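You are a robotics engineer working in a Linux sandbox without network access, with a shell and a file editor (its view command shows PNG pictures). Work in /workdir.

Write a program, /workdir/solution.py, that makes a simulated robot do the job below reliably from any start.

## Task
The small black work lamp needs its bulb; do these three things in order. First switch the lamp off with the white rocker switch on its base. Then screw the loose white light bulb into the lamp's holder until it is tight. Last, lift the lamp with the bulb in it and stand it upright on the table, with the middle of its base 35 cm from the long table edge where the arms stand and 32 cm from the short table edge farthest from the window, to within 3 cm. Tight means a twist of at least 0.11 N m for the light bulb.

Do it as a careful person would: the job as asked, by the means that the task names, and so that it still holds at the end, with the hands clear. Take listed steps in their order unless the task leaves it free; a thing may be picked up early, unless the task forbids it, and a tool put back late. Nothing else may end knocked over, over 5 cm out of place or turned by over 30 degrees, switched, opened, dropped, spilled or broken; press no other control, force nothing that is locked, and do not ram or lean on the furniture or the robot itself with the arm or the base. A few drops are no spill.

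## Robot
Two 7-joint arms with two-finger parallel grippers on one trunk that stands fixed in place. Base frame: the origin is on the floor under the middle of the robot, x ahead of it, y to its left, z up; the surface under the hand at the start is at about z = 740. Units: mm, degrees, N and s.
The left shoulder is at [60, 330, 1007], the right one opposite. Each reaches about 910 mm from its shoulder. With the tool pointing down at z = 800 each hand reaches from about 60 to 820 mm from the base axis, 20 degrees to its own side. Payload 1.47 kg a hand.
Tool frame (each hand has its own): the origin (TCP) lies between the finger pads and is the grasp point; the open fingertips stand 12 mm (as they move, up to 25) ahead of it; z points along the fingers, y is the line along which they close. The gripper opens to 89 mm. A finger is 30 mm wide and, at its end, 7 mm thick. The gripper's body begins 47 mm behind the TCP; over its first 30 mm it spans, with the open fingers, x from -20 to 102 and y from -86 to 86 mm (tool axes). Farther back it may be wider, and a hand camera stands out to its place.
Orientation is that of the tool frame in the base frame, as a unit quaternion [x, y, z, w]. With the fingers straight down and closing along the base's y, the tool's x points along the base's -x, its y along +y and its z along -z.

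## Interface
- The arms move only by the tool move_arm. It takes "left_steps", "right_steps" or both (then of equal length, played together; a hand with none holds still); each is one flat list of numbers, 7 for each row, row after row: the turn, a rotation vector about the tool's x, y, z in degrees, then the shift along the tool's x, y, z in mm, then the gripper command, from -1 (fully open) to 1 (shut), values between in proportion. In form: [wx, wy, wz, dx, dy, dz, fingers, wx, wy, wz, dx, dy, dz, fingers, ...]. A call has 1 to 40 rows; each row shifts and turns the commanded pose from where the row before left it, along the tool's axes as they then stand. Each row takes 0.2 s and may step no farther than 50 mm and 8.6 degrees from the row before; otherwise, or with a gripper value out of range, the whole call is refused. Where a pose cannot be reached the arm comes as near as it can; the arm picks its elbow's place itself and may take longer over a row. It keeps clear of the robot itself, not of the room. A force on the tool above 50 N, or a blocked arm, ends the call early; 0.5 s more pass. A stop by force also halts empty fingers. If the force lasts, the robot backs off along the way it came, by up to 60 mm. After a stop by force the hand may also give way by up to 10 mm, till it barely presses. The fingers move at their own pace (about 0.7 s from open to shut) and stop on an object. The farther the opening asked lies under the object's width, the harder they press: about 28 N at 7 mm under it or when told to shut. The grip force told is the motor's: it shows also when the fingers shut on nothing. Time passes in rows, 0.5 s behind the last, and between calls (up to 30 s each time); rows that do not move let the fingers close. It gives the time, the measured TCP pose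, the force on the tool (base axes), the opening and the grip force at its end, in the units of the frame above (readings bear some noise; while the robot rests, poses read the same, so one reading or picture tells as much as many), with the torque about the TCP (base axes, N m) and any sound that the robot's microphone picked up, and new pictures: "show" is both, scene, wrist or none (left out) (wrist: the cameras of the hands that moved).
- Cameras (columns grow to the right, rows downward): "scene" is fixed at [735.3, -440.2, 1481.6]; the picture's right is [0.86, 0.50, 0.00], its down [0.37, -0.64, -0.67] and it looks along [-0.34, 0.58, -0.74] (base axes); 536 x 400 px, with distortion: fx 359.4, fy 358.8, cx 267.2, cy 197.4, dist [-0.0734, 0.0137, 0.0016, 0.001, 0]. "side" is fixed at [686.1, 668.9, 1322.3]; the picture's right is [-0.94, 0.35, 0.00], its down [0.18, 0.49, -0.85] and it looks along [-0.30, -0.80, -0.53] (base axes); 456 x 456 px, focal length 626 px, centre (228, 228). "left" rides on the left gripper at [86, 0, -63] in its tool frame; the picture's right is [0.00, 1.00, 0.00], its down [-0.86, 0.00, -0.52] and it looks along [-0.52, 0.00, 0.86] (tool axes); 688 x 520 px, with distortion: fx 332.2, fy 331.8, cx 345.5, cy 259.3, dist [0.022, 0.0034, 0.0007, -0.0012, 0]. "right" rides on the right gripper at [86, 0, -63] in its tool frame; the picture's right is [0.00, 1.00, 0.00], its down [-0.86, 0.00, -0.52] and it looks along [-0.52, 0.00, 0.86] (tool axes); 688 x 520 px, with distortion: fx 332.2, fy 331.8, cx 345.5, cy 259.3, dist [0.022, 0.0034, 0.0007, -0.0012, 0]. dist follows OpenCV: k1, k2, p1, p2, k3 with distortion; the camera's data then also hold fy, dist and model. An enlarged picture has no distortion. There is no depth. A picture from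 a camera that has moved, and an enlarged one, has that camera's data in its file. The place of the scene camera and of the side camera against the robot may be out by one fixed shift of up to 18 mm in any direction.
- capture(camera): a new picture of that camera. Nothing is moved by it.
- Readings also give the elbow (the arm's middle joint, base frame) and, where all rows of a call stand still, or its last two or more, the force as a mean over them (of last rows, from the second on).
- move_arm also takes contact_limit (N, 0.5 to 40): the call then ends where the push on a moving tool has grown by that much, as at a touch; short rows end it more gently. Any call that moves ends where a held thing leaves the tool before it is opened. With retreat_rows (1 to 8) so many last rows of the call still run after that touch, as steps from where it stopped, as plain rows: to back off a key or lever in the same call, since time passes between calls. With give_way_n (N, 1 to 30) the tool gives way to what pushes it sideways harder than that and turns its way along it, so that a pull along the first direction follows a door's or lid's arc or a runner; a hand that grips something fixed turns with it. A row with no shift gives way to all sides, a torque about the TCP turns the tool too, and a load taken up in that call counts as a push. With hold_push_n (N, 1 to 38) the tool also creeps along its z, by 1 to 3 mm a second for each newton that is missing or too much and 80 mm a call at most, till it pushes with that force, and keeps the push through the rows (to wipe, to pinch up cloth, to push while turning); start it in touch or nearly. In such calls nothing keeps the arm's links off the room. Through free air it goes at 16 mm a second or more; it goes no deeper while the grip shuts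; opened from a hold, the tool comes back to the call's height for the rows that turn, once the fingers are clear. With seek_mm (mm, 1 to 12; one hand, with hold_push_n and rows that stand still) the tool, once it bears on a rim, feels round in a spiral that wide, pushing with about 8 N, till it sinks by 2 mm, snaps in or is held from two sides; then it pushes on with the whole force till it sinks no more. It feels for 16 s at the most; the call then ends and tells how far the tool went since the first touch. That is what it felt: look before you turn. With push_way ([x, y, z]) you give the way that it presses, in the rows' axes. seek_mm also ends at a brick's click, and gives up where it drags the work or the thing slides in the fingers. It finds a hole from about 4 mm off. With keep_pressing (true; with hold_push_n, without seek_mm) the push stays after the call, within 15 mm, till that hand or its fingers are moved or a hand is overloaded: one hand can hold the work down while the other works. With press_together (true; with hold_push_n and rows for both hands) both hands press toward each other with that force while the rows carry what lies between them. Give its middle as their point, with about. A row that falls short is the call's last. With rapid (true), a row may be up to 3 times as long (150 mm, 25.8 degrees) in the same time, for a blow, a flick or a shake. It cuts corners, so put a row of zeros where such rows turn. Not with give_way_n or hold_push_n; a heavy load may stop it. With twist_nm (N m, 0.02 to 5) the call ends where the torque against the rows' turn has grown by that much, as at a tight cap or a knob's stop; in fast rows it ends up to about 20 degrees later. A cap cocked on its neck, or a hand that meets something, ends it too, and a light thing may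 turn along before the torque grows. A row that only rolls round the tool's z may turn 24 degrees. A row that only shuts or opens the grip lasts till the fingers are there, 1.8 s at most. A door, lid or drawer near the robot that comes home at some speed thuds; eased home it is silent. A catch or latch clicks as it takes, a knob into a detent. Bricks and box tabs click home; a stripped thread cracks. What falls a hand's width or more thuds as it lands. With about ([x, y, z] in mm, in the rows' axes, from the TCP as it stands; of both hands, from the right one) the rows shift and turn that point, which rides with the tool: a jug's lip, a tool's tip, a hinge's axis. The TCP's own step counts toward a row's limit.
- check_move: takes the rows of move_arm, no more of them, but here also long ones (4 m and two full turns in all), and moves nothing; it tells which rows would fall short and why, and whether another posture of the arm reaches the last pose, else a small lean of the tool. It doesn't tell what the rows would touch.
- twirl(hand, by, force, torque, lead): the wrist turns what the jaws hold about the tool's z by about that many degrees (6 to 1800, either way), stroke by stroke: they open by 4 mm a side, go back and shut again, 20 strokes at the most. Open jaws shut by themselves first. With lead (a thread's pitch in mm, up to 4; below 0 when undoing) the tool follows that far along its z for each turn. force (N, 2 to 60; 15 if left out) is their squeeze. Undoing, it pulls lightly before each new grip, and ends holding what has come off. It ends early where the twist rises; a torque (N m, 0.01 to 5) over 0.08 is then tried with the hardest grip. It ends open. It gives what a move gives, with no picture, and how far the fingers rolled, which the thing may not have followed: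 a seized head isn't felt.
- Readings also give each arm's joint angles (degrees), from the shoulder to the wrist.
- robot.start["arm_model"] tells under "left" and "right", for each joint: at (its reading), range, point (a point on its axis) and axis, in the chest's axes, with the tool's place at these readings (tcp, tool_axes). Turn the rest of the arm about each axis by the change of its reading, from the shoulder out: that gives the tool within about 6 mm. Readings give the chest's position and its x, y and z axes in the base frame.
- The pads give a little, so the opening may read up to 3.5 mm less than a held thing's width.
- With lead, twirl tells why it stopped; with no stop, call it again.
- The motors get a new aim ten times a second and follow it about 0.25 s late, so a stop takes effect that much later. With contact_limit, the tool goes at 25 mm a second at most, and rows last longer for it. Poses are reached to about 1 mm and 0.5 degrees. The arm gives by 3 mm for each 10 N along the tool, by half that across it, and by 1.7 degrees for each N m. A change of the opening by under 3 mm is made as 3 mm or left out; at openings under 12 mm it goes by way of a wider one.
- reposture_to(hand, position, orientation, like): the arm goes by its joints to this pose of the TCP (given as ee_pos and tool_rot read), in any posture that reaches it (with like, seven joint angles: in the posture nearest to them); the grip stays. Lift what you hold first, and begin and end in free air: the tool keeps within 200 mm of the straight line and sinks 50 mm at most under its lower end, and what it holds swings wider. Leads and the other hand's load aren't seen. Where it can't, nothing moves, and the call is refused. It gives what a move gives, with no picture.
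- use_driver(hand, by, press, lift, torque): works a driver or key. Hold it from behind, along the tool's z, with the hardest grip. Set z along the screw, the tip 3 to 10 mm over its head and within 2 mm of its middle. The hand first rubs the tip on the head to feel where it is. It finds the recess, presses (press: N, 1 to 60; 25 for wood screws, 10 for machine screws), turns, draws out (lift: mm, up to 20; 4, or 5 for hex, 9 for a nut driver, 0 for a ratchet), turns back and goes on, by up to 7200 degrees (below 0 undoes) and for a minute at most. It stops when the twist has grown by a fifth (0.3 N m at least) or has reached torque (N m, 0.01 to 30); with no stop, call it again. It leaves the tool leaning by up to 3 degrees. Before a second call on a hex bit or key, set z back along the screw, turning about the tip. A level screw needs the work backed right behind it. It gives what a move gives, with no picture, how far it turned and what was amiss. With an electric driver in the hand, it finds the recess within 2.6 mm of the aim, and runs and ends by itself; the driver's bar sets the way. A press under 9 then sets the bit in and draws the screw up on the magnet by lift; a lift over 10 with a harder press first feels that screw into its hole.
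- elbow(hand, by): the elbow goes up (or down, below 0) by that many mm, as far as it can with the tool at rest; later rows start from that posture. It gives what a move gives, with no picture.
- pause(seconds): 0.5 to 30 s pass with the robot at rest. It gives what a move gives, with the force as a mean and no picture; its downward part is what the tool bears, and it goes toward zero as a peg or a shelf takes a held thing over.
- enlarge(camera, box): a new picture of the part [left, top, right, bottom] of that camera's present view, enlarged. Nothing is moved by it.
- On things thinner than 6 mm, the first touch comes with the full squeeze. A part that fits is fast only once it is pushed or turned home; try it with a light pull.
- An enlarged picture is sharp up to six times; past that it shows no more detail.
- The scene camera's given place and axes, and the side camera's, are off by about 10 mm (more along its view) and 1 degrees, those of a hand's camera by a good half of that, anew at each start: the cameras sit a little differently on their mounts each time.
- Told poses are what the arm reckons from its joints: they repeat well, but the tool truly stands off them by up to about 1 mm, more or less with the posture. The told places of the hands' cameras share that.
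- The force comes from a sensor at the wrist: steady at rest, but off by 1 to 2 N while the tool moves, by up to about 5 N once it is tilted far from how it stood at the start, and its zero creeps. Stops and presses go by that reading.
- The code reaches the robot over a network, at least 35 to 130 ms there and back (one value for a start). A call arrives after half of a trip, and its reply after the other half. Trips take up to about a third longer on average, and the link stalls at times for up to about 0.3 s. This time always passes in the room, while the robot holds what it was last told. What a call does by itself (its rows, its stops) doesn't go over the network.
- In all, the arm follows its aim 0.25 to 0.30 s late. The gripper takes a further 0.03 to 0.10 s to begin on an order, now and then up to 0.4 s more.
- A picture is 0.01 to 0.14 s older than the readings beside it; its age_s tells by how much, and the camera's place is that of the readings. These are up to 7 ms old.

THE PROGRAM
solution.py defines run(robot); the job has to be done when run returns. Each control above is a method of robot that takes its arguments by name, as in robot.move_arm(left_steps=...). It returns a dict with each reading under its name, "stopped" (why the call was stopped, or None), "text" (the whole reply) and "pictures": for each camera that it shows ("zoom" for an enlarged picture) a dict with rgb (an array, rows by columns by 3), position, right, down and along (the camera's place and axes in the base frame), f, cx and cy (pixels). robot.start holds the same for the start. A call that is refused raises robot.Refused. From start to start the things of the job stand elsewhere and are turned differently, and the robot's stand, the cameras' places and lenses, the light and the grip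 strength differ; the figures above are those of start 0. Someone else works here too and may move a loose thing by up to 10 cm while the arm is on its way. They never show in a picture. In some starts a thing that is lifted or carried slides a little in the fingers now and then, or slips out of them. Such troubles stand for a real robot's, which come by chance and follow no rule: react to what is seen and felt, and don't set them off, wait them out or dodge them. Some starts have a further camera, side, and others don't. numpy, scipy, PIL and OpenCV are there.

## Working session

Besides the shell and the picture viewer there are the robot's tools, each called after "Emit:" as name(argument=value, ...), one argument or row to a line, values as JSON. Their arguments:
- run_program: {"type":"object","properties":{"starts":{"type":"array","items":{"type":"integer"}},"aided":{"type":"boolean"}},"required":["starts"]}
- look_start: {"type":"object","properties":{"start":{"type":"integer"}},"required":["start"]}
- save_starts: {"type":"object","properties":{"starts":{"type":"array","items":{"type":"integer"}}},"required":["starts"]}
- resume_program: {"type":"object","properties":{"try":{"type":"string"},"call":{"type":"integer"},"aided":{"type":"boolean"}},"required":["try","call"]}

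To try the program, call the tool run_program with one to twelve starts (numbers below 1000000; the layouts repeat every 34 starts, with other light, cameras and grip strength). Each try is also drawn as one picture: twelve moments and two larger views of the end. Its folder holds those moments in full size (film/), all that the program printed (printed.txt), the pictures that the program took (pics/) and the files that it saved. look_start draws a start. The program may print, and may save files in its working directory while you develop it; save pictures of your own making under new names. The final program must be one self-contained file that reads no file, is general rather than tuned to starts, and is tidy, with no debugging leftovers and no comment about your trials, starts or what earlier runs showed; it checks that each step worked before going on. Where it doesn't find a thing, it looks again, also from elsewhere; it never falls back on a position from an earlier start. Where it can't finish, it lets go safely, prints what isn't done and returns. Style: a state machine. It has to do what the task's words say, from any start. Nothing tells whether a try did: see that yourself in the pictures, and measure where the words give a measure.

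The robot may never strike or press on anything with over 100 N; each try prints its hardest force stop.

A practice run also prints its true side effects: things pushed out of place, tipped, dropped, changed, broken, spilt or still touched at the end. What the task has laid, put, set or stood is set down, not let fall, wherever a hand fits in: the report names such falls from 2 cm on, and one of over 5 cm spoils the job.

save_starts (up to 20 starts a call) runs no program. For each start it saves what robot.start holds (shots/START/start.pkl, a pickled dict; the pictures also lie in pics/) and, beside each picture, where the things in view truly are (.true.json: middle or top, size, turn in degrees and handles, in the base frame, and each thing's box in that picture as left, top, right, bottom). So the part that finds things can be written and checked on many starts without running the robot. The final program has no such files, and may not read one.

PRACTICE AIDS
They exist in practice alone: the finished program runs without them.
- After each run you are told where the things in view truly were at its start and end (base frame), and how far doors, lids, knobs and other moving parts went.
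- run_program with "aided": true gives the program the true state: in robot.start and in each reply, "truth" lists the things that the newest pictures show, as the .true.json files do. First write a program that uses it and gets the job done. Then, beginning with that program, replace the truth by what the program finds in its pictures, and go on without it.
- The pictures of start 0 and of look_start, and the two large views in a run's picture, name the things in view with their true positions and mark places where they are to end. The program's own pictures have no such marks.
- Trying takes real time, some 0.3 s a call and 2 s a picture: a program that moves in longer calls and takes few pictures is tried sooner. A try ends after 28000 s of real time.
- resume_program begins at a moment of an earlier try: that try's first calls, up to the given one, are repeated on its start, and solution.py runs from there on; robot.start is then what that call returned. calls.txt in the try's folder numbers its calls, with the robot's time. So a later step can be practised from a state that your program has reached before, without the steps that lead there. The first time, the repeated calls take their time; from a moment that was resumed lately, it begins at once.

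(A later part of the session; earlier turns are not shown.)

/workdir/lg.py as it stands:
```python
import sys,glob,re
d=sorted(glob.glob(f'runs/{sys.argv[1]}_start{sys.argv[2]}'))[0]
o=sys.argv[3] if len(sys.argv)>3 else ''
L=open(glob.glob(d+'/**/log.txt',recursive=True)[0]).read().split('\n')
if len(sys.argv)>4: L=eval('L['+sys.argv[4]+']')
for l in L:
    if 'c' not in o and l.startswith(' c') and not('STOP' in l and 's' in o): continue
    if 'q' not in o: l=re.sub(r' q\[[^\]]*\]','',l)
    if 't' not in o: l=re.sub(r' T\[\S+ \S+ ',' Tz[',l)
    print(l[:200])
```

Emit:
run_program(
  starts=[10213,10215,10227,10223,10226,10228,10229,10231],
  aided=true,
)

```text
start 10213: the program ran to its end; ended at 585 s after 364 calls; force stops 0; side effects: none; picture: runs/027_start10213/film.png
truly, at the start (base frame, mm): lamp switch middle [726.0, -30.0, 758.0], turned to 10.0 degrees (shut -10.0, open 10.0); work lamp middle [702.0, -24.0, 790.0], turned 71.0 degrees; table corner top [630.0, -120.0, 740.0], turned -90.0 degrees; lamp plug middle [630.0, 184.0, 806.0], turned 0.0 degrees; light bulb middle [600.0, -100.0, 792.0], turned -90.0 degrees; lamp cord middle [653.0, 35.0, 747.0]; memory stick middle [627.0, -190.0, 744.0], turned -10.0 degrees; memory stick middle [627.0, -251.0, 744.0], turned 8.0 degrees; memory stick middle [635.0, -221.0, 744.0], turned -1.0 degrees; bit case lid middle [749.0, 186.0, 759.0], turned to -0.0 degrees (shut 0.0, open 150.0); reset button middle [822.0, -137.0, 1074.0], slid to -0.0 (shut 0.0, open 2.0); fan speed button middle [817.0, -114.0, 1073.0], slid to -0.0 (shut 0.0, open 2.0); tester switch middle [662.0, -405.0, 771.0], turned to -10.0 degrees (shut -10.0, open 10.0); bit case middle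 [748.0, 186.0, 748.0], turned -50.0 degrees; power button middle [821.0, -83.0, 1073.0], slid to -0.0 (shut 0.0, open 2.0); speed dial middle [664.0, -454.0, 777.0], turned to 0.0 degrees (shut 0.0, open 270.0)
truly, at the end (base frame, mm): lamp switch middle [623.0, -108.0, 758.0], turned to -10.0 degrees (shut -10.0, open 10.0); work lamp middle [631.0, -84.0, 790.0], turned -24.0 degrees; table corner top [630.0, -120.0, 740.0], turned -90.0 degrees; speed dial middle [664.0, -454.0, 777.0], turned to 0.0 degrees (shut 0.0, open 270.0); tester switch middle [662.0, -405.0, 771.0], turned to -10.0 degrees (shut -10.0, open 10.0); processor middle [600.0, -565.0, 746.0], turned -82.0 degrees; front spare board slot left latch middle [583.0, -660.0, 796.0], turned to 35.0 degrees (shut 0.0, open 35.0); chip tray middle [600.0, -565.0, 743.0], turned -82.0 degrees; fan tester middle [675.0, -452.0, 758.0], turned -90.0 degrees; rear spare board slot left latch middle [597.0, -665.0, 797.0], turned to 0.0 degrees (shut 0.0, open 35.0); block battery middle [675.0, -502.0, 753.0], turned -90.0 degrees; lamp plug middle [630.0, 184.0, 806.0], turned 0.0 degrees; memory stick middle [627.0, -251.0, 744.0], turned 8.0 degrees; coin cell clip middle [663.0, -681.0, 793.0], turned to 0.0 degrees (shut 0.0, open 35.0); memory module middle [597.0, -735.0, 804.0], turned -90.0 degrees; coin cell middle [675.0, -681.0, 790.0], turned -90.0 degrees
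truly, parts that move: lamp switch turns from -10 (shut) to 10 (open) degrees: 10 at the start, -10 to 10 on the way, -10 at the end; bit case lid turns from 0 (shut) to 150 (open) degrees: -0 at the start, -0 to -0 on the way, -0 at the end; reset button slides from 0 (shut) to 2 (open) mm: -0 at the start, -0 to -0 on the way, -0 at the end; fan speed button slides from 0 (shut) to 2 (open) mm: -0 at the start, -0 to -0 on the way, -0 at the end; tester switch turns from -10 (shut) to 10 (open) degrees: -10 at the start, -10 to -10 on the way, -10 at the end; power button slides from 0 (shut) to 2 (open) mm: -0 at the start, -0 to -0 on the way, -0 at the end; speed dial turns from 0 (shut) to 270 (open) degrees: 0 at the start, 0 to 0 on the way, 0 at the end; front radiator screw turns from 720 (shut) to 0 (open) degrees: 720 at the start, 720 to 720 on the way, 720 at the end
The job is done.

start 10215: the program ran to its end; ended at 404 s after 217 calls; force stops 0; side effects: none; picture: runs/027_start10215/film.png
truly, at the start (base frame, mm): lamp switch middle [592.0, -40.0, 758.0], turned to 10.0 degrees (shut -10.0, open 10.0); work lamp middle [595.0, -15.0, 790.0], turned -11.0 degrees; table corner top [630.0, -120.0, 740.0], turned -90.0 degrees; lamp plug middle [630.0, 184.0, 806.0], turned 0.0 degrees; lamp cord middle [559.0, 77.0, 747.0]; light bulb middle [600.0, -100.0, 792.0], turned -90.0 degrees; memory stick middle [627.0, -251.0, 744.0], turned 8.0 degrees; memory stick middle [627.0, -190.0, 744.0], turned -10.0 degrees; memory stick middle [635.0, -221.0, 744.0], turned -1.0 degrees; bit case lid middle [749.0, 186.0, 759.0], turned to -0.0 degrees (shut 0.0, open 150.0); tester switch middle [662.0, -405.0, 771.0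], turned to -10.0 degrees (shut -10.0, open 10.0); power button middle [821.0, -83.0, 1073.0], slid to -0.0 (shut 0.0, open 2.0); bit case middle [748.0, 186.0, 748.0], turned -50.0 degrees; fan speed button middle [817.0, -114.0, 1073.0], slid to -0.0 (shut 0.0, open 2.0); reset button middle [822.0, -137.0, 1074.0], slid to -0.0 (shut 0.0, open 2.0); speed dial middle [664.0, -454.0, 777.0], turned to 0.0 degrees (shut 0.0, open 270.0)
truly, at the end (base frame, mm): lamp switch middle [607.0, -87.0, 758.0], turned to -10.0 degrees (shut -10.0, open 10.0); work lamp middle [632.0, -83.0, 790.0], turned -87.0 degrees; table corner top [630.0, -120.0, 740.0], turned -90.0 degrees; speed dial middle [664.0, -454.0, 777.0], turned to 0.0 degrees (shut 0.0, open 270.0); tester switch middle [662.0, -405.0, 771.0], turned to -10.0 degrees (shut -10.0, open 10.0); processor middle [600.0, -565.0, 746.0], turned -82.0 degrees; front spare board slot left latch middle [583.0, -660.0, 796.0], turned to 35.0 degrees (shut 0.0, open 35.0); chip tray middle [600.0, -565.0, 743.0], turned -82.0 degrees; fan tester middle [675.0, -452.0, 758.0], turned -90.0 degrees; rear spare board slot left latch middle [597.0, -665.0, 797.0], turned to 0.0 degrees (shut 0.0, open 35.0); block battery middle [675.0, -502.0, 753.0], turned -90.0 degrees; lamp plug middle [630.0, 184.0, 806.0], turned 0.0 degrees; memory stick middle [627.0, -251.0, 744.0], turned 8.0 degrees; memory module middle [597.0, -735.0, 804.0], turned -90.0 degrees; memory stick middle [635.0, -221.0, 744.0], turned -1.0 degrees; memory stick middle [627.0, -190.0, 744.0], turned -10.0 degrees
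truly, parts that move: lamp switch turns from -10 (shut) to 10 (open) degrees: 10 at the start, -10 to 10 on the way, -10 at the end; bit case lid turns from 0 (shut) to 150 (open) degrees: -0 at the start, -0 to -0 on the way, -0 at the end; tester switch turns from -10 (shut) to 10 (open) degrees: -10 at the start, -10 to -10 on the way, -10 at the end; power button slides from 0 (shut) to 2 (open) mm: -0 at the start, -0 to -0 on the way, -0 at the end; fan speed button slides from 0 (shut) to 2 (open) mm: -0 at the start, -0 to -0 on the way, -0 at the end; reset button slides from 0 (shut) to 2 (open) mm: -0 at the start, -0 to -0 on the way, -0 at the end; speed dial turns from 0 (shut) to 270 (open) degrees: 0 at the start, 0 to 0 on the way, 0 at the end; front radiator rotor turns from 0 (shut) to 360 (open) degrees: -0 at the start, -0 to -0 on the way, -0 at the end
The job is done.

start 10227: the program ran to its end; ended at 424 s after 252 calls; force stops 0; side effects: none; picture: runs/027_start10227/film.png
truly, at the start (base frame, mm): lamp switch middle [539.0, 155.0, 758.0], turned to 10.0 degrees (shut -10.0, open 10.0); work lamp middle [544.0, 131.0, 790.0], turned -173.0 degrees; table corner top [530.0, -70.0, 740.0], turned -90.0 degrees; light bulb middle [500.0, -50.0, 792.0], turned -90.0 degrees; fan speed button middle [717.0, -64.0, 1073.0], slid to -0.0 (shut 0.0, open 2.0); reset button middle [722.0, -87.0, 1074.0], slid to -0.0 (shut 0.0, open 2.0); power button middle [721.0, -33.0, 1073.0], slid to -0.0 (shut 0.0, open 2.0); lamp plug middle [530.0, 234.0, 806.0], turned 0.0 degrees; memory stick middle [527.0, -140.0, 744.0], turned -10.0 degrees; memory stick middle [535.0, -171.0, 744.0], turned -1.0 degrees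; memory stick middle [527.0, -201.0, 744.0], turned 8.0 degrees; lamp cord middle [520.0, 181.0, 746.0]
truly, at the end (base frame, mm): lamp switch middle [509.0, -20.0, 758.0], turned to -10.0 degrees (shut -10.0, open 10.0); work lamp middle [528.0, -37.0, 790.0], turned -135.0 degrees; table corner top [530.0, -70.0, 740.0], turned -90.0 degrees; speed dial middle [564.0, -404.0, 777.0], turned to 0.0 degrees (shut 0.0, open 270.0); tester switch middle [562.0, -355.0, 771.0], turned to -10.0 degrees (shut -10.0, open 10.0); front spare board slot left latch middle [483.0, -610.0, 796.0], turned to 35.0 degrees (shut 0.0, open 35.0); rear spare board slot left latch middle [497.0, -615.0, 797.0], turned to 0.0 degrees (shut 0.0, open 35.0); processor middle [500.0, -515.0, 746.0], turned -82.0 degrees; block battery middle [575.0, -452.0, 753.0], turned -90.0 degrees; chip tray middle [500.0, -515.0, 743.0], turned -82.0 degrees; fan tester middle [575.0, -402.0, 758.0], turned -90.0 degrees; lamp plug middle [530.0, 234.0, 806.0], turned 0.0 degrees; coin cell clip middle [563.0, -631.0, 793.0], turned to 0.0 degrees (shut 0.0, open 35.0); coin cell middle [575.0, -631.0, 790.0], turned -90.0 degrees; memory module middle [497.0, -685.0, 804.0], turned -90.0 degrees; socket plate middle [550.0, -685.0, 792.0], turned to -0.0 degrees (shut 0.0, open 110.0)
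truly, parts that move: lamp switch turns from -10 (shut) to 10 (open) degrees: 10 at the start, -10 to 10 on the way, -10 at the end; fan speed button slides from 0 (shut) to 2 (open) mm: -0 at the start, -0 to -0 on the way, -0 at the end; reset button slides from 0 (shut) to 2 (open) mm: -0 at the start, -0 to -0 on the way, -0 at the end; power button slides from 0 (shut) to 2 (open) mm: -0 at the start, -0 to -0 on the way, -0 at the end; tester switch turns from -10 (shut) to 10 (open) degrees: -10 at the start, -10 to -10 on the way, -10 at the end; bit case lid turns from 0 (shut) to 150 (open) degrees: -0 at the start, -0 to -0 on the way, -0 at the end; front radiator rotor turns from 0 (shut) to 360 (open) degrees: -0 at the start, -0 to -0 on the way, -0 at the end; speed dial turns from 0 (shut) to 270 (open) degrees: 0 at the start, 0 to 0 on the way, 0 at the end
The job is done.

start 10223: the program ran to its end; ended at 504 s after 281 calls; force stops 0; side effects: none; picture: runs/027_start10223/film.png
truly, at the start (base frame, mm): lamp switch middle [670.0, -18.0, 758.0], turned to 10.0 degrees (shut -10.0, open 10.0); work lamp middle [648.0, -7.0, 790.0], turned 59.0 degrees; table corner top [580.0, -120.0, 740.0], turned -90.0 degrees; light bulb middle [550.0, -100.0, 792.0], turned -90.0 degrees; lamp plug middle [580.0, 184.0, 806.0], turned 0.0 degrees; memory stick middle [577.0, -251.0, 744.0], turned 8.0 degrees; memory stick middle [577.0, -190.0, 744.0], turned -10.0 degrees; memory stick middle [585.0, -221.0, 744.0], turned -1.0 degrees; reset button middle [772.0, -137.0, 1074.0], slid to -0.0 (shut 0.0, open 2.0); fan speed button middle [767.0, -114.0, 1073.0], slid to -0.0 (shut 0.0, open 2.0); tester switch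 middle [612.0, -405.0, 771.0], turned to -10.0 degrees (shut -10.0, open 10.0); lamp cord middle [590.0, 41.0, 747.0]; power button middle [771.0, -83.0, 1073.0], slid to -0.0 (shut 0.0, open 2.0); speed dial middle [614.0, -454.0, 777.0], turned to 0.0 degrees (shut 0.0, open 270.0); fan tester middle [625.0, -452.0, 758.0], turned -90.0 degrees
truly, at the end (base frame, mm): lamp switch middle [553.0, -88.0, 758.0], turned to -10.0 degrees (shut -10.0, open 10.0); work lamp middle [578.0, -84.0, 790.0], turned -86.0 degrees; table corner top [580.0, -120.0, 740.0], turned -90.0 degrees; speed dial middle [614.0, -454.0, 777.0], turned to 0.0 degrees (shut 0.0, open 270.0); tester switch middle [612.0, -405.0, 771.0], turned to -10.0 degrees (shut -10.0, open 10.0); fan tester middle [625.0, -452.0, 758.0], turned -90.0 degrees; processor middle [550.0, -565.0, 746.0], turned -82.0 degrees; block battery middle [625.0, -502.0, 753.0], turned -90.0 degrees; chip tray middle [550.0, -565.0, 743.0], turned -82.0 degrees; rear spare board slot left latch middle [547.0, -665.0, 797.0], turned to 0.0 degrees (shut 0.0, open 35.0); lamp plug middle [580.0, 184.0, 806.0], turned 0.0 degrees; memory stick middle [577.0, -251.0, 744.0], turned 8.0 degrees; coin cell clip middle [613.0, -681.0, 793.0], turned to 0.0 degrees (shut 0.0, open 35.0); coin cell middle [625.0, -681.0, 790.0], turned -90.0 degrees; memory module middle [547.0, -735.0, 804.0], turned -90.0 degrees; memory stick middle [585.0, -221.0, 744.0], turned -1.0 degrees
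truly, parts that move: lamp switch turns from -10 (shut) to 10 (open) degrees: 10 at the start, -10 to 10 on the way, -10 at the end; reset button slides from 0 (shut) to 2 (open) mm: -0 at the start, -0 to -0 on the way, -0 at the end; fan speed button slides from 0 (shut) to 2 (open) mm: -0 at the start, -0 to -0 on the way, -0 at the end; tester switch turns from -10 (shut) to 10 (open) degrees: -10 at the start, -10 to -10 on the way, -10 at the end; power button slides from 0 (shut) to 2 (open) mm: -0 at the start, -0 to -0 on the way, -0 at the end; speed dial turns from 0 (shut) to 270 (open) degrees: 0 at the start, 0 to 0 on the way, 0 at the end; bit case lid turns from 0 (shut) to 150 (open) degrees: -0 at the start, -0 to -0 on the way, -0 at the end; front radiator rotor turns from 0 (shut) to 360 (open) degrees: -0 at the start, -0 to -0 on the way, -0 at the end
The job is done.

start 10226: the program ran to its end; ended at 484 s after 320 calls; force stops 0; side effects: none; picture: runs/027_start10226/film.png
truly, at the start (base frame, mm): lamp switch middle [713.0, -68.0, 758.0], turned to 10.0 degrees (shut -10.0, open 10.0); work lamp middle [706.0, -44.0, 790.0], turned 12.0 degrees; table corner top [630.0, -120.0, 740.0], turned -90.0 degrees; lamp plug middle [630.0, 184.0, 806.0], turned 0.0 degrees; lamp cord middle [624.0, 40.0, 747.0]; light bulb middle [600.0, -100.0, 792.0], turned -90.0 degrees; memory stick middle [627.0, -251.0, 744.0], turned 8.0 degrees; memory stick middle [627.0, -190.0, 744.0], turned -10.0 degrees; bit case lid middle [749.0, 186.0, 759.0], turned to -0.0 degrees (shut 0.0, open 150.0); memory stick middle [635.0, -221.0, 744.0], turned -1.0 degrees; bit case middle [748.0, 186.0, 748.0], turned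 -50.0 degrees; tester switch middle [662.0, -405.0, 771.0], turned to -10.0 degrees (shut -10.0, open 10.0); power button middle [821.0, -83.0, 1073.0], slid to -0.0 (shut 0.0, open 2.0)
truly, at the end (base frame, mm): lamp switch middle [612.0, -108.0, 758.0], turned to -10.0 degrees (shut -10.0, open 10.0); work lamp middle [628.0, -88.0, 790.0], turned -45.0 degrees; table corner top [630.0, -120.0, 740.0], turned -90.0 degrees; speed dial middle [664.0, -454.0, 777.0], turned to 0.0 degrees (shut 0.0, open 270.0); tester switch middle [662.0, -405.0, 771.0], turned to -10.0 degrees (shut -10.0, open 10.0); processor middle [600.0, -565.0, 746.0], turned -82.0 degrees; front spare board slot left latch middle [583.0, -660.0, 796.0], turned to 35.0 degrees (shut 0.0, open 35.0); chip tray middle [600.0, -565.0, 743.0], turned -82.0 degrees; fan tester middle [675.0, -452.0, 758.0], turned -90.0 degrees; rear spare board slot left latch middle [597.0, -665.0, 797.0], turned to 0.0 degrees (shut 0.0, open 35.0); block battery middle [675.0, -502.0, 753.0], turned -90.0 degrees; memory stick middle [627.0, -251.0, 744.0], turned 8.0 degrees; lamp plug middle [630.0, 184.0, 806.0], turned 0.0 degrees; coin cell clip middle [663.0, -681.0, 793.0], turned to 0.0 degrees (shut 0.0, open 35.0); memory module middle [597.0, -735.0, 804.0], turned -90.0 degrees; coin cell middle [675.0, -681.0, 790.0], turned -90.0 degrees
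truly, parts that move: lamp switch turns from -10 (shut) to 10 (open) degrees: 10 at the start, -10 to 10 on the way, -10 at the end; bit case lid turns from 0 (shut) to 150 (open) degrees: -0 at the start, -0 to -0 on the way, -0 at the end; tester switch turns from -10 (shut) to 10 (open) degrees: -10 at the start, -10 to -10 on the way, -10 at the end; power button slides from 0 (shut) to 2 (open) mm: -0 at the start, -0 to -0 on the way, -0 at the end; fan speed button slides from 0 (shut) to 2 (open) mm: -0 at the start, -0 to -0 on the way, -0 at the end; reset button slides from 0 (shut) to 2 (open) mm: -0 at the start, -0 to -0 on the way, -0 at the end; front radiator rotor turns from 0 (shut) to 360 (open) degrees: -0 at the start, -0 to -0 on the way, -0 at the end; front computer slot left latch turns from 0 (shut) to 35 (open) degrees: 0 at the start, 0 to 0 on the way, 0 at the end
The job is done.

start 10228: the program ran to its end; ended at 476 s after 319 calls; force stops 0; side effects: none; picture: runs/027_start10228/film.png
truly, at the start (base frame, mm): lamp switch middle [676.0, -97.0, 758.0], turned to 10.0 degrees (shut -10.0, open 10.0); work lamp middle [698.0, -87.0, 790.0], turned -71.0 degrees; table corner top [630.0, -120.0, 740.0], turned -90.0 degrees; lamp plug middle [630.0, 184.0, 806.0], turned 0.0 degrees; lamp cord middle [609.0, 61.0, 746.0]; light bulb middle [600.0, -100.0, 792.0], turned -90.0 degrees; bit case lid middle [749.0, 186.0, 759.0], turned to -0.0 degrees (shut 0.0, open 150.0); bit case middle [748.0, 186.0, 748.0], turned -50.0 degrees; power button middle [821.0, -83.0, 1073.0], slid to -0.0 (shut 0.0, open 2.0)
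truly, at the end (base frame, mm): lamp switch middle [606.0, -86.0, 758.0], turned to -10.0 degrees (shut -10.0, open 10.0); work lamp middle [630.0, -84.0, 790.0], turned -89.0 degrees; table corner top [630.0, -120.0, 740.0], turned -90.0 degrees; speed dial middle [664.0, -454.0, 777.0], turned to 0.0 degrees (shut 0.0, open 270.0); tester switch middle [662.0, -405.0, 771.0], turned to -10.0 degrees (shut -10.0, open 10.0); processor middle [600.0, -565.0, 746.0], turned -82.0 degrees; front spare board slot left latch middle [583.0, -660.0, 796.0], turned to 35.0 degrees (shut 0.0, open 35.0); chip tray middle [600.0, -565.0, 743.0], turned -82.0 degrees; rear spare board slot left latch middle [597.0, -665.0, 797.0], turned to 0.0 degrees (shut 0.0, open 35.0); fan tester middle [675.0, -452.0, 758.0], turned -90.0 degrees; block battery middle [675.0, -502.0, 753.0], turned -90.0 degrees; lamp plug middle [630.0, 184.0, 806.0], turned 0.0 degrees; memory stick middle [627.0, -251.0, 744.0], turned 8.0 degrees; coin cell clip middle [663.0, -681.0, 793.0], turned to 0.0 degrees (shut 0.0, open 35.0); memory module middle [597.0, -735.0, 804.0], turned -90.0 degrees; coin cell middle [675.0, -681.0, 790.0], turned -90.0 degrees
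truly, parts that move: lamp switch turns from -10 (shut) to 10 (open) degrees: 10 at the start, -10 to 10 on the way, -10 at the end; bit case lid turns from 0 (shut) to 150 (open) degrees: -0 at the start, -0 to -0 on the way, -0 at the end; power button slides from 0 (shut) to 2 (open) mm: -0 at the start, -0 to -0 on the way, -0 at the end; fan speed button slides from 0 (shut) to 2 (open) mm: -0 at the start, -0 to -0 on the way, -0 at the end; reset button slides from 0 (shut) to 2 (open) mm: -0 at the start, -0 to -0 on the way, -0 at the end; tester switch turns from -10 (shut) to 10 (open) degrees: -10 at the start, -10 to -10 on the way, -10 at the end; front radiator rotor turns from 0 (shut) to 360 (open) degrees: -0 at the start, -0 to -0 on the way, -0 at the end; front computer slot right latch turns from 0 (shut) to 35 (open) degrees: 0 at the start, 0 to 0 on the way, 0 at the end
solution.py:28: RuntimeWarning: invalid value encountered in divide
  return v / np.linalg.norm(v, axis=-1, keepdims=True)
The job is done.

start 10229: the program ran to its end; ended at 1564 s after 784 calls; force stops 0; side effects: none; picture: runs/027_start10229/film.png
truly, at the start (base frame, mm): lamp switch middle [664.0, -32.0, 758.0], turned to 10.0 degrees (shut -10.0, open 10.0); work lamp middle [688.0, -26.0, 790.0], turned -81.0 degrees; table corner top [630.0, -20.0, 740.0], turned -90.0 degrees; light bulb middle [600.0, 0.0, 792.0], turned -90.0 degrees; lamp plug middle [630.0, 284.0, 806.0], turned 0.0 degrees; lamp cord middle [618.0, 146.0, 746.0]; tester switch middle [662.0, -305.0, 771.0], turned to -10.0 degrees (shut -10.0, open 10.0); memory stick middle [627.0, -151.0, 744.0], turned 8.0 degrees; power button middle [821.0, 17.0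, 1073.0], slid to -0.0 (shut 0.0, open 2.0); speed dial middle [664.0, -354.0, 777.0], turned to 0.0 degrees (shut 0.0, open 270.0); memory stick middle [635.0, -121.0, 744.0], turned -1.0 degrees; fan speed button middle [817.0, -14.0, 1073.0], slid to -0.0 (shut 0.0, open 2.0); memory stick middle [627.0, -90.0, 744.0], turned -10.0 degrees; fan tester middle [675.0, -352.0, 758.0], turned -90.0 degrees; bit case lid middle [749.0, 286.0, 759.0], turned to -0.0 degrees (shut 0.0, open 150.0); reset button middle [822.0, -37.0, 1074.0], slid to -0.0 (shut 0.0, open 2.0)
truly, at the end (base frame, mm): lamp switch middle [684.0, -30.0, 758.0], turned to -10.0 degrees (shut -10.0, open 10.0); work lamp middle [708.0, -24.0, 790.0], turned -80.0 degrees; table corner top [630.0, -20.0, 740.0], turned -90.0 degrees; front spare board slot left latch middle [583.0, -560.0, 796.0], turned to 35.0 degrees (shut 0.0, open 35.0); rear spare board slot left latch middle [597.0, -565.0, 797.0], turned to 0.0 degrees (shut 0.0, open 35.0); processor middle [600.0, -465.0, 746.0], turned -82.0 degrees; chip tray middle [600.0, -465.0, 743.0], turned -82.0 degrees; lamp plug middle [630.0, 284.0, 806.0], turned 0.0 degrees; memory module middle [597.0, -635.0, 804.0], turned -90.0 degrees; speed dial middle [664.0, -354.0, 777.0], turned to 0.0 degrees (shut 0.0, open 270.0); coin cell clip middle [663.0, -581.0, 793.0], turned to 0.0 degrees (shut 0.0, open 35.0); coin cell middle [675.0, -581.0, 790.0], turned -90.0 degrees; block battery middle [675.0, -402.0, 753.0], turned -90.0 degrees; tester switch middle [662.0, -305.0, 771.0], turned to -10.0 degrees (shut -10.0, open 10.0); socket plate middle [650.0, -635.0, 792.0], turned to -0.0 degrees (shut 0.0, open 110.0); fan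 tester middle [675.0, -352.0, 758.0], turned -90.0 degrees
truly, parts that move: lamp switch turns from -10 (shut) to 10 (open) degrees: 10 at the start, -10 to 10 on the way, -10 at the end; tester switch turns from -10 (shut) to 10 (open) degrees: -10 at the start, -10 to -10 on the way, -10 at the end; power button slides from 0 (shut) to 2 (open) mm: -0 at the start, -0 to -0 on the way, -0 at the end; speed dial turns from 0 (shut) to 270 (open) degrees: 0 at the start, 0 to 0 on the way, 0 at the end; fan speed button slides from 0 (shut) to 2 (open) mm: -0 at the start, -0 to -0 on the way, -0 at the end; bit case lid turns from 0 (shut) to 150 (open) degrees: -0 at the start, -0 to -0 on the way, -0 at the end; reset button slides from 0 (shut) to 2 (open) mm: -0 at the start, -0 to -0 on the way, -0 at the end; front radiator screw turns from 720 (shut) to 0 (open) degrees: 720 at the start, 720 to 720 on the way, 720 at the end
press_switch: the left hand did not get there (out of reach)
press_switch: the left hand did not get there (out of reach)
press_switch: the left hand did not get there (out of reach)
press_switch: the right hand did not get there (out of reach)
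press_switch: the left hand did not get there (out of reach)
press_switch: the left hand did not get there (out of reach)
press_switch: the left hand did not get there (out of reach)
press_switch: the right hand did not get there (out of reach)
press_switch: the left hand did not get there (out of reach)
press_switch: the right hand did not get there (out of reach)
press_switch: the right hand did not get there (out of reach)
press_switch: the right hand did not get there (out of reach)
Not done: switching the lamp off, screwing the bulb in, standing the lamp at its place.

start 10231: the program ran to its end; ended at 1293 s after 530 calls; force stops 0; side effects: none; picture: runs/027_start10231/film.png
truly, at the start (base frame, mm): lamp switch middle [722.0, 113.0, 758.0], turned to 10.0 degrees (shut -10.0, open 10.0); work lamp middle [698.0, 108.0, 790.0], turned 99.0 degrees; table corner top [630.0, -70.0, 740.0], turned -90.0 degrees; light bulb middle [600.0, -50.0, 792.0], turned -90.0 degrees; memory stick middle [627.0, -140.0, 744.0], turned -10.0 degrees; lamp plug middle [630.0, 234.0, 806.0], turned 0.0 degrees; memory stick middle [627.0, -201.0, 744.0], turned 8.0 degrees; memory stick middle [635.0, -171.0, 744.0], turned -1.0 degrees; fan speed button middle [817.0, -64.0, 1073.0], slid to -0.0 (shut 0.0, open 2.0); reset button middle [822.0, -87.0, 1074.0], slid to -0.0 (shut 0.0, open 2.0)
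truly, at the end (base frame, mm): lamp switch middle [722.0, 113.0, 758.0], turned to 10.0 degrees (shut -10.0, open 10.0); work lamp middle [698.0, 108.0, 790.0], turned 99.0 degrees; table corner top [630.0, -70.0, 740.0], turned -90.0 degrees; front spare board slot left latch middle [583.0, -610.0, 796.0], turned to 35.0 degrees (shut 0.0, open 35.0); rear spare board slot left latch middle [597.0, -615.0, 797.0], turned to 0.0 degrees (shut 0.0, open 35.0); speed dial middle [664.0, -404.0, 777.0], turned to 0.0 degrees (shut 0.0, open 270.0); processor middle [600.0, -515.0, 746.0], turned -82.0 degrees; chip tray middle [600.0, -515.0, 743.0], turned -82.0 degrees; tester switch middle [662.0, -355.0, 771.0], turned to -10.0 degrees (shut -10.0, open 10.0); lamp plug middle [630.0, 234.0, 806.0], turned 0.0 degrees; block battery middle [675.0, -452.0, 753.0], turned -90.0 degrees; fan tester middle [675.0, -402.0, 758.0], turned -90.0 degrees; memory module middle [597.0, -685.0, 804.0], turned -90.0 degrees; coin cell clip middle [663.0, -631.0, 793.0], turned to 0.0 degrees (shut 0.0, open 35.0); coin cell middle [675.0, -631.0, 790.0], turned -90.0 degrees; socket plate middle [650.0, -685.0, 792.0], turned to -0.0 degrees (shut 0.0, open 110.0)
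truly, parts that move: lamp switch turns from -10 (shut) to 10 (open) degrees: 10 at the start, 10 to 10 on the way, 10 at the end; fan speed button slides from 0 (shut) to 2 (open) mm: -0 at the start, -0 to -0 on the way, -0 at the end; reset button slides from 0 (shut) to 2 (open) mm: -0 at the start, -0 to -0 on the way, -0 at the end; power button slides from 0 (shut) to 2 (open) mm: -0 at the start, -0 to -0 on the way, -0 at the end; bit case lid turns from 0 (shut) to 150 (open) degrees: -0 at the start, -0 to -0 on the way, -0 at the end; tester switch turns from -10 (shut) to 10 (open) degrees: -10 at the start, -10 to -10 on the way, -10 at the end; speed dial turns from 0 (shut) to 270 (open) degrees: 0 at the start, 0 to 0 on the way, 0 at the end; case fan rotor turns from 0 (shut) to 360 (open) degrees: -0 at the start, -0 to -0 on the way, -0 at the end
press_switch: the lamp has moved
press_switch: the lamp has moved
press_switch: the lamp has moved
press_switch: the lamp has moved
press_switch: the lamp has moved
press_switch: the lamp has moved
press_switch: the lamp has moved
press_switch: the lamp has moved
press_switch: the lamp has moved
press_switch: the lamp has moved
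press_switch: the lamp has moved
press_switch: the lamp has moved
Not done: switching the lamp off, screwing the bulb in, standing the lamp at its place.
```

```bash
cd /workdir; python lg.py 027 10229 cq | sed -n '/== study_lamp/,$p' | grep -v "^ c.*\(t[0-9]\?[0-9] \)" | sed -n '1,75p' | cut -c1-200
```

```text
== study_lamp cpu3 mem294
  option right lean9 side185 cam185 None gaps [52 72 154] cpu4
  fit LAMP [691.8 -28.7 742.9] ax[-0.0 0.3] sup0.85/203 pic 7
  obs lamp [693.6 -27.7 740.0] mount [-0.0 -0.5 3.4]
  option right lean9 side255 cam255 None gaps [22 72 154] cpu6
  fit LAMP [690.6 -22.1 739.6] ax[-0.1 0.3] sup0.90/204 pic 9
  obs lamp [688.1 -27.1 740.0] mount [0.8 -4.5 -0.3]
  option left lean9 side185 cam185 None gaps [52 72 154] cpu9
  fit LAMP [694.9 -27.3 737.8] ax[-0.4 0.1] sup0.81/204 pic 11
  obs lamp [688.1 -27.1 740.0] mount [0.4 -2.5 -5.9]
  option left lean19 side204 cam280 None gaps [61 69 135] cpu12
  fit LAMP [689.8 -25.9 739.9] ax[-0.2 -0.0] sup0.93/204 pic 13
  obs lamp [688.3 -26.3 740.0] mount [1.3 -2.4 -6.0]
  rocker [189.00 -1.14]
  goal [629.0 14.5 740.0] unwind -31
== find_bulb cpu15 mem326
  place [600.0 -4.0 740.0] 0.92
  place [648.0 -28.0 740.0] 0.84
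  option left lean9 side225 cam225 None gaps [161 113 199] cpu17
  fit BULB [600.4 -0.4 818.1] ax[0.1 0.0] sup0.91/121 pic 15
  fit BULB [625.1 18.5 777.7] ax[-56.9 2.1] sup0.26/122 pic 15
== press_switch cpu17 mem326
  option left lean50 side230 cam300 None gaps [61 7 20] cpu19
  fit LAMP [689.0 -25.6 740.3] ax[-0.4 -0.6] sup0.90/212 pic 16
  obs lamp [688.3 -26.3 740.0] mount [1.6 -2.3 -6.1]
  TRUTH switch 9.9
  TRUTH switch 9.8
  TRUTH switch 9.6
  TRUTH switch 9.4
  TRUTH switch 9.3
  TRUTH switch 9.2
  TRUTH switch 10.0
== check_switch cpu21 mem327
  option left lean19 side204 cam280 None gaps [61 68 135] cpu22
  fit LAMP [688.7 -26.1 739.9] ax[-0.0 0.0] sup0.94/203 pic 18
  obs lamp [688.6 -26.2 740.0] mount [1.6 -2.3 -6.1]
  rocker [189.00 -0.32]
== press_switch cpu25 mem327
 c56 move_ l n5 conta=12.00 t100 [612.9 -72.5 873.2] F[-0.9 0.4 -0.5] Tz[-0.110] w0.0 q[70 65 -41 56 -13 74 -18] 
  option left lean50 side230 cam300 None gaps [61 7 20] cpu27
  fit LAMP [688.3 -25.6 740.3] ax[-0.2 -0.5] sup0.91/212 pic 19
  obs lamp [688.4 -26.2 740.0] mount [1.4 -2.5 -6.1]
 c58 move_ l n19 conta=12.00 t106 [644.0 -34.2 794.8] F[-1.1 0.3 -0.2] Tz[-0.120] w0.0 q[66 70 -40 60 -14 64 -16] 
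 c59 pause l n0 t107 [643.9 -34.5 795.2] F[-1.1 0.3 -0.3] Tz[-0.130] w0.0 q[67 69 -40 60 -14 64 -16] 
 c60 move_ l n3 t108 [643.7 -34.7 792.8] F[-0.8 -0.1 -0.3] Tz[-0.070] w0.0 q[66 70 -40 60 -14 64 -16] 
 c61 move_ l n3 t109 [643.8 -34.7 792.1] F[-0.9 0.1 -0.4] Tz[-0.090] w0.0 q[66 70 -40 60 -14 64 -15] 
 c62 move_ l n3 t111 [643.8 -34.4 790.0] F[-1.1 0.2 -0.3] Tz[-0.120] w0.0 q[66 70 -40 60 -14 64 -15] 
 c63 move_ l n3 t112 [644.1 -35.1 788.0] F[-0.6 0.0 -0.3] Tz[-0.060] w0.0 q[66 70 -40 60 -14 64 -15] 
 c64 move_ l n3 t113 [644.2 -35.1 786.6] F[-0.7 0.1 0.9] Tz[-0.040] w0.0 q[66 70 -40 60 -14 64 -15] 
  TRUTH switch 9.9
 c65 move_ l n3 t114 [644.1 -35.0 785.9] F[-1.9 0.8 3.6] Tz[-0.040] w0.0 q[66 71 -40 60 -14 64 -15] 
  TRUTH switch 9.8
 c66 move_ l n3 t116 [644.0 -35.0 785.2] F[-3.4 1.5 6.2] Tz[-0.010] w0.0 q[66 71 -40 60 -14 64 -15] 
  TRUTH switch 9.6
 c67 move_ l n3 t117 [644.9 -35.9 784.9] F[-2.6 1.2 7.1] Tz[-0.030] w0.0 q[66 71 -40 59 -14 64 -15] 
  TRUTH switch 9.5
 c68 move_ l n3 t118 [644.9 -35.9 784.5] F[-5.3 2.6 9.7] Tz[-0.020] w0.0 q[66 71 -40 59 -14 64 -15] 
  TRUTH switch 9.4
 c69 move_ l n3 t119 [645.1 -36.1 784.4] F[-6.7 3.3 12.2] Tz[0.000] w0.0 q[66 71 -40 59 -14 64 -15] 
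  TRUTH switch 9.3
 c70 move_ l n3 t120 [645.0 -36.2 784.3] F[-7.5 4.9 15.0] Tz[0.010] w0.0 q[66 71 -40 58 -14 65 -14] 
  TRUTH switch 9.2
 c71 move_ l n3 t122 [645.5 -36.6 784.2] F[-8.4 5.8 17.9] Tz[0.050] w0.0 q[66 72 -40 58 -14 65 -14] 
 c72 move_ l n3 t123 [645.4 -36.6 784.1] F[-9.0 5.8 20.5] Tz[0.020] w0.0 q[66 72 -40 58 -14 64 -14] 
  TRUTH switch 9.1
 c73 move_ l n3 t124 [646.0 -36.9 784.2] F[-10.8 6.5 23.4] Tz[0.040] w0.0 q[66 72 -40 58 -14 65 -14] 
 c74 move_ l n3 t125 [646.0 -37.0 784.1] F[-12.7 7.7 26.6] Tz[0.040] w0.0 q[66 72 -40 58 -14 65 -14] 
 c75 move_ l n8 t128 [612.9 -72.6 855.6] F[-0.6 0.3 -0.8] Tz[-0.070] w0.0 q[69 66 -40 55 -13 74 -19] 
  TRUTH switch 10.0
!! press_switch: the left hand did not get there (out of reach)
== recover cpu29 mem353
 c76 move_ l n11 t130 [399.8 83.9 1049.0] F[-1.4 0.1 0.0] Tz[-0.130] w0.0 q[113 -6 -50 117 -48 93 2] 
 c77 move_ l n13 t134 [464.6 438.6 1051.7] F[-0.1 -0.2 -0.3] Tz[-0.010] w0.0 q[90 -17 -72 115 -56 101 7] 
== survey cpu30 mem353
 c78 move_ l n21 t138 [291.0 199.8 1073.7] F[-0.1 0.1 -0.1] Tz[0.000] w88.9 q[116 -72 -41 127 -37 114 -97] 
```

```bash
cd /workdir && python lg.py 027 10231 | grep -v "option.*None gaps \[2\|BULB" | sed -n '1,75p' | cut -c1-170
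```

```text
cwd /workdir/runs/027_start10231 ['stopped', 'text', 'clock', 'chest position', 'chest axes', 'truth', 'pictures', 'arm_model']
  TRUTH switch 10.0
  TRUTH work lamp [698.0, 108.0, 790.0] yaw 99.0 tilt 0
  TRUTH light bulb [600.0, -50.0, 792.0] yaw -90.0 tilt 0
== survey cpu0 mem138
  place [688.0 104.0 740.0] 0.94
  place [708.0 100.0 740.0] 0.19
== study_lamp cpu3 mem293
  option right lean9 side185 cam185 None gaps [90 72 154] cpu4
  fit LAMP [690.4 106.0 744.7] ax[0.1 0.5] sup0.88/203 pic 7
  obs lamp [693.5 107.4 740.0] mount [0.0 -0.7 5.6]
  option right lean19 side204 cam280 None gaps [56 69 135] cpu6
  fit LAMP [697.0 101.3 738.7] ax[-0.3 0.3] sup0.88/203 pic 9
  obs lamp [697.9 105.6 740.0] mount [-2.0 2.0 7.8]
  option left lean9 side185 cam185 None gaps [85 72 154] cpu9
  fit LAMP [699.9 109.5 743.4] ax[-0.4 -0.1] sup0.85/203 pic 11
  obs lamp [697.9 105.6 740.0] mount [-3.1 -2.7 1.2]
  option left lean19 side204 cam280 None gaps [58 69 135] cpu11
  fit LAMP [702.3 108.1 740.5] ax[-0.1 0.2] sup0.85/203 pic 13
  obs lamp [697.8 106.4 740.0] mount [-1.9 -3.1 0.5]
  rocker [8.00 -0.77]
  goal [627.6 -39.2 740.0] unwind 150
== find_bulb cpu15 mem327
  place [600.0 -56.0 740.0] 0.95
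  place [648.0 -36.0 740.0] 0.81
  option left lean9 side225 cam225 None gaps [158 113 199] cpu16
== press_switch cpu17 mem327
  fit LAMP [698.8 111.1 739.6] ax[0.1 -0.0] sup0.73/143 pic 16
  obs lamp [699.0 111.2 740.0] mount [-1.8 -3.0 0.3]
!! press_switch: the lamp has moved
== recover cpu22 mem328
== survey cpu22 mem328
  place [692.0 100.0 740.0] 0.95
  place [700.0 104.0 740.0] 0.28
== study_lamp cpu28 mem342
  option right lean9 side185 cam185 None gaps [84 72 154] cpu29
  fit LAMP [697.4 105.7 740.0] ax[-0.0 0.2] sup0.85/204 pic 24
  obs lamp [697.4 105.9 740.0] mount [-2.1 2.4 8.0]
  option right lean19 side204 cam280 None gaps [69 69 135] cpu32
  fit LAMP [697.9 106.0 739.2] ax[-0.3 0.3] sup0.86/203 pic 26
  obs lamp [697.5 105.9 740.0] mount [-2.2 2.2 7.8]
  option left lean9 side185 cam185 None gaps [79 72 154] cpu36
  fit LAMP [696.9 106.8 740.2] ax[-0.1 -0.0] sup0.87/203 pic 28
  obs lamp [697.3 106.1 740.0] mount [-2.1 -2.8 0.3]
  option left lean19 side204 cam280 None gaps [70 69 135] cpu40
  fit LAMP [701.3 107.7 740.5] ax[-0.1 0.2] sup0.89/203 pic 30
  obs lamp [701.2 108.1 740.0] mount [-2.1 -3.0 0.5]
  rocker [8.00 -0.82]
  goal [627.6 -39.2 740.0] unwind 150
== find_bulb cpu44 mem380
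  place [600.0 -56.0 740.0] 0.94
  place [648.0 -28.0 740.0] 0.77
  option left lean9 side165 cam165 None gaps [193 113 199] cpu46
== press_switch cpu48 mem385
  fit LAMP [698.5 111.2 739.3] ax[0.0 -0.0] sup0.76/143 pic 33
  obs lamp [698.7 111.5 740.0] mount [-1.9 -2.9 0.3]
!! press_switch: the lamp has moved
== recover cpu54 mem385
== survey cpu55 mem385
  place [692.0 100.0 740.0] 0.94
  place [704.0 100.0 740.0] 0.19
== study_lamp cpu60 mem385
  option right lean9 side185 cam185 None gaps [84 72 154] cpu61
  fit LAMP [697.4 106.0 740.4] ax[-0.1 0.1] sup0.83/204 pic 41
  obs lamp [697.5 106.1 740.0] mount [-2.2 2.4 7.9]
  option right lean19 side204 cam280 None gaps [69 69 135] cpu65
  fit LAMP [697.7 105.9 739.4] ax[-0.2 0.2] sup0.89/203 pic 43
  obs lamp [697.5 105.9 740.0] mount [-2.2 2.2 7.8]
  option left lean9 side185 cam185 None gaps [79 72 154] cpu69
  fit LAMP [697.5 106.5 740.4] ax[-0.1 -0.0] sup0.86/204 pic 45
  obs lamp [697.5 106.1 740.0] mount [-2.1 -2.9 0.4]
  option left lean19 side204 cam280 None gaps [69 69 135] cpu72
  fit LAMP [701.5 107.9 740.5] ax[-0.1 0.1] sup0.89/204 pic 47
  obs lamp [701.5 108.3 740.0] mount [-2.0 -2.9 0.5]
  rocker [8.00 -0.81]
```

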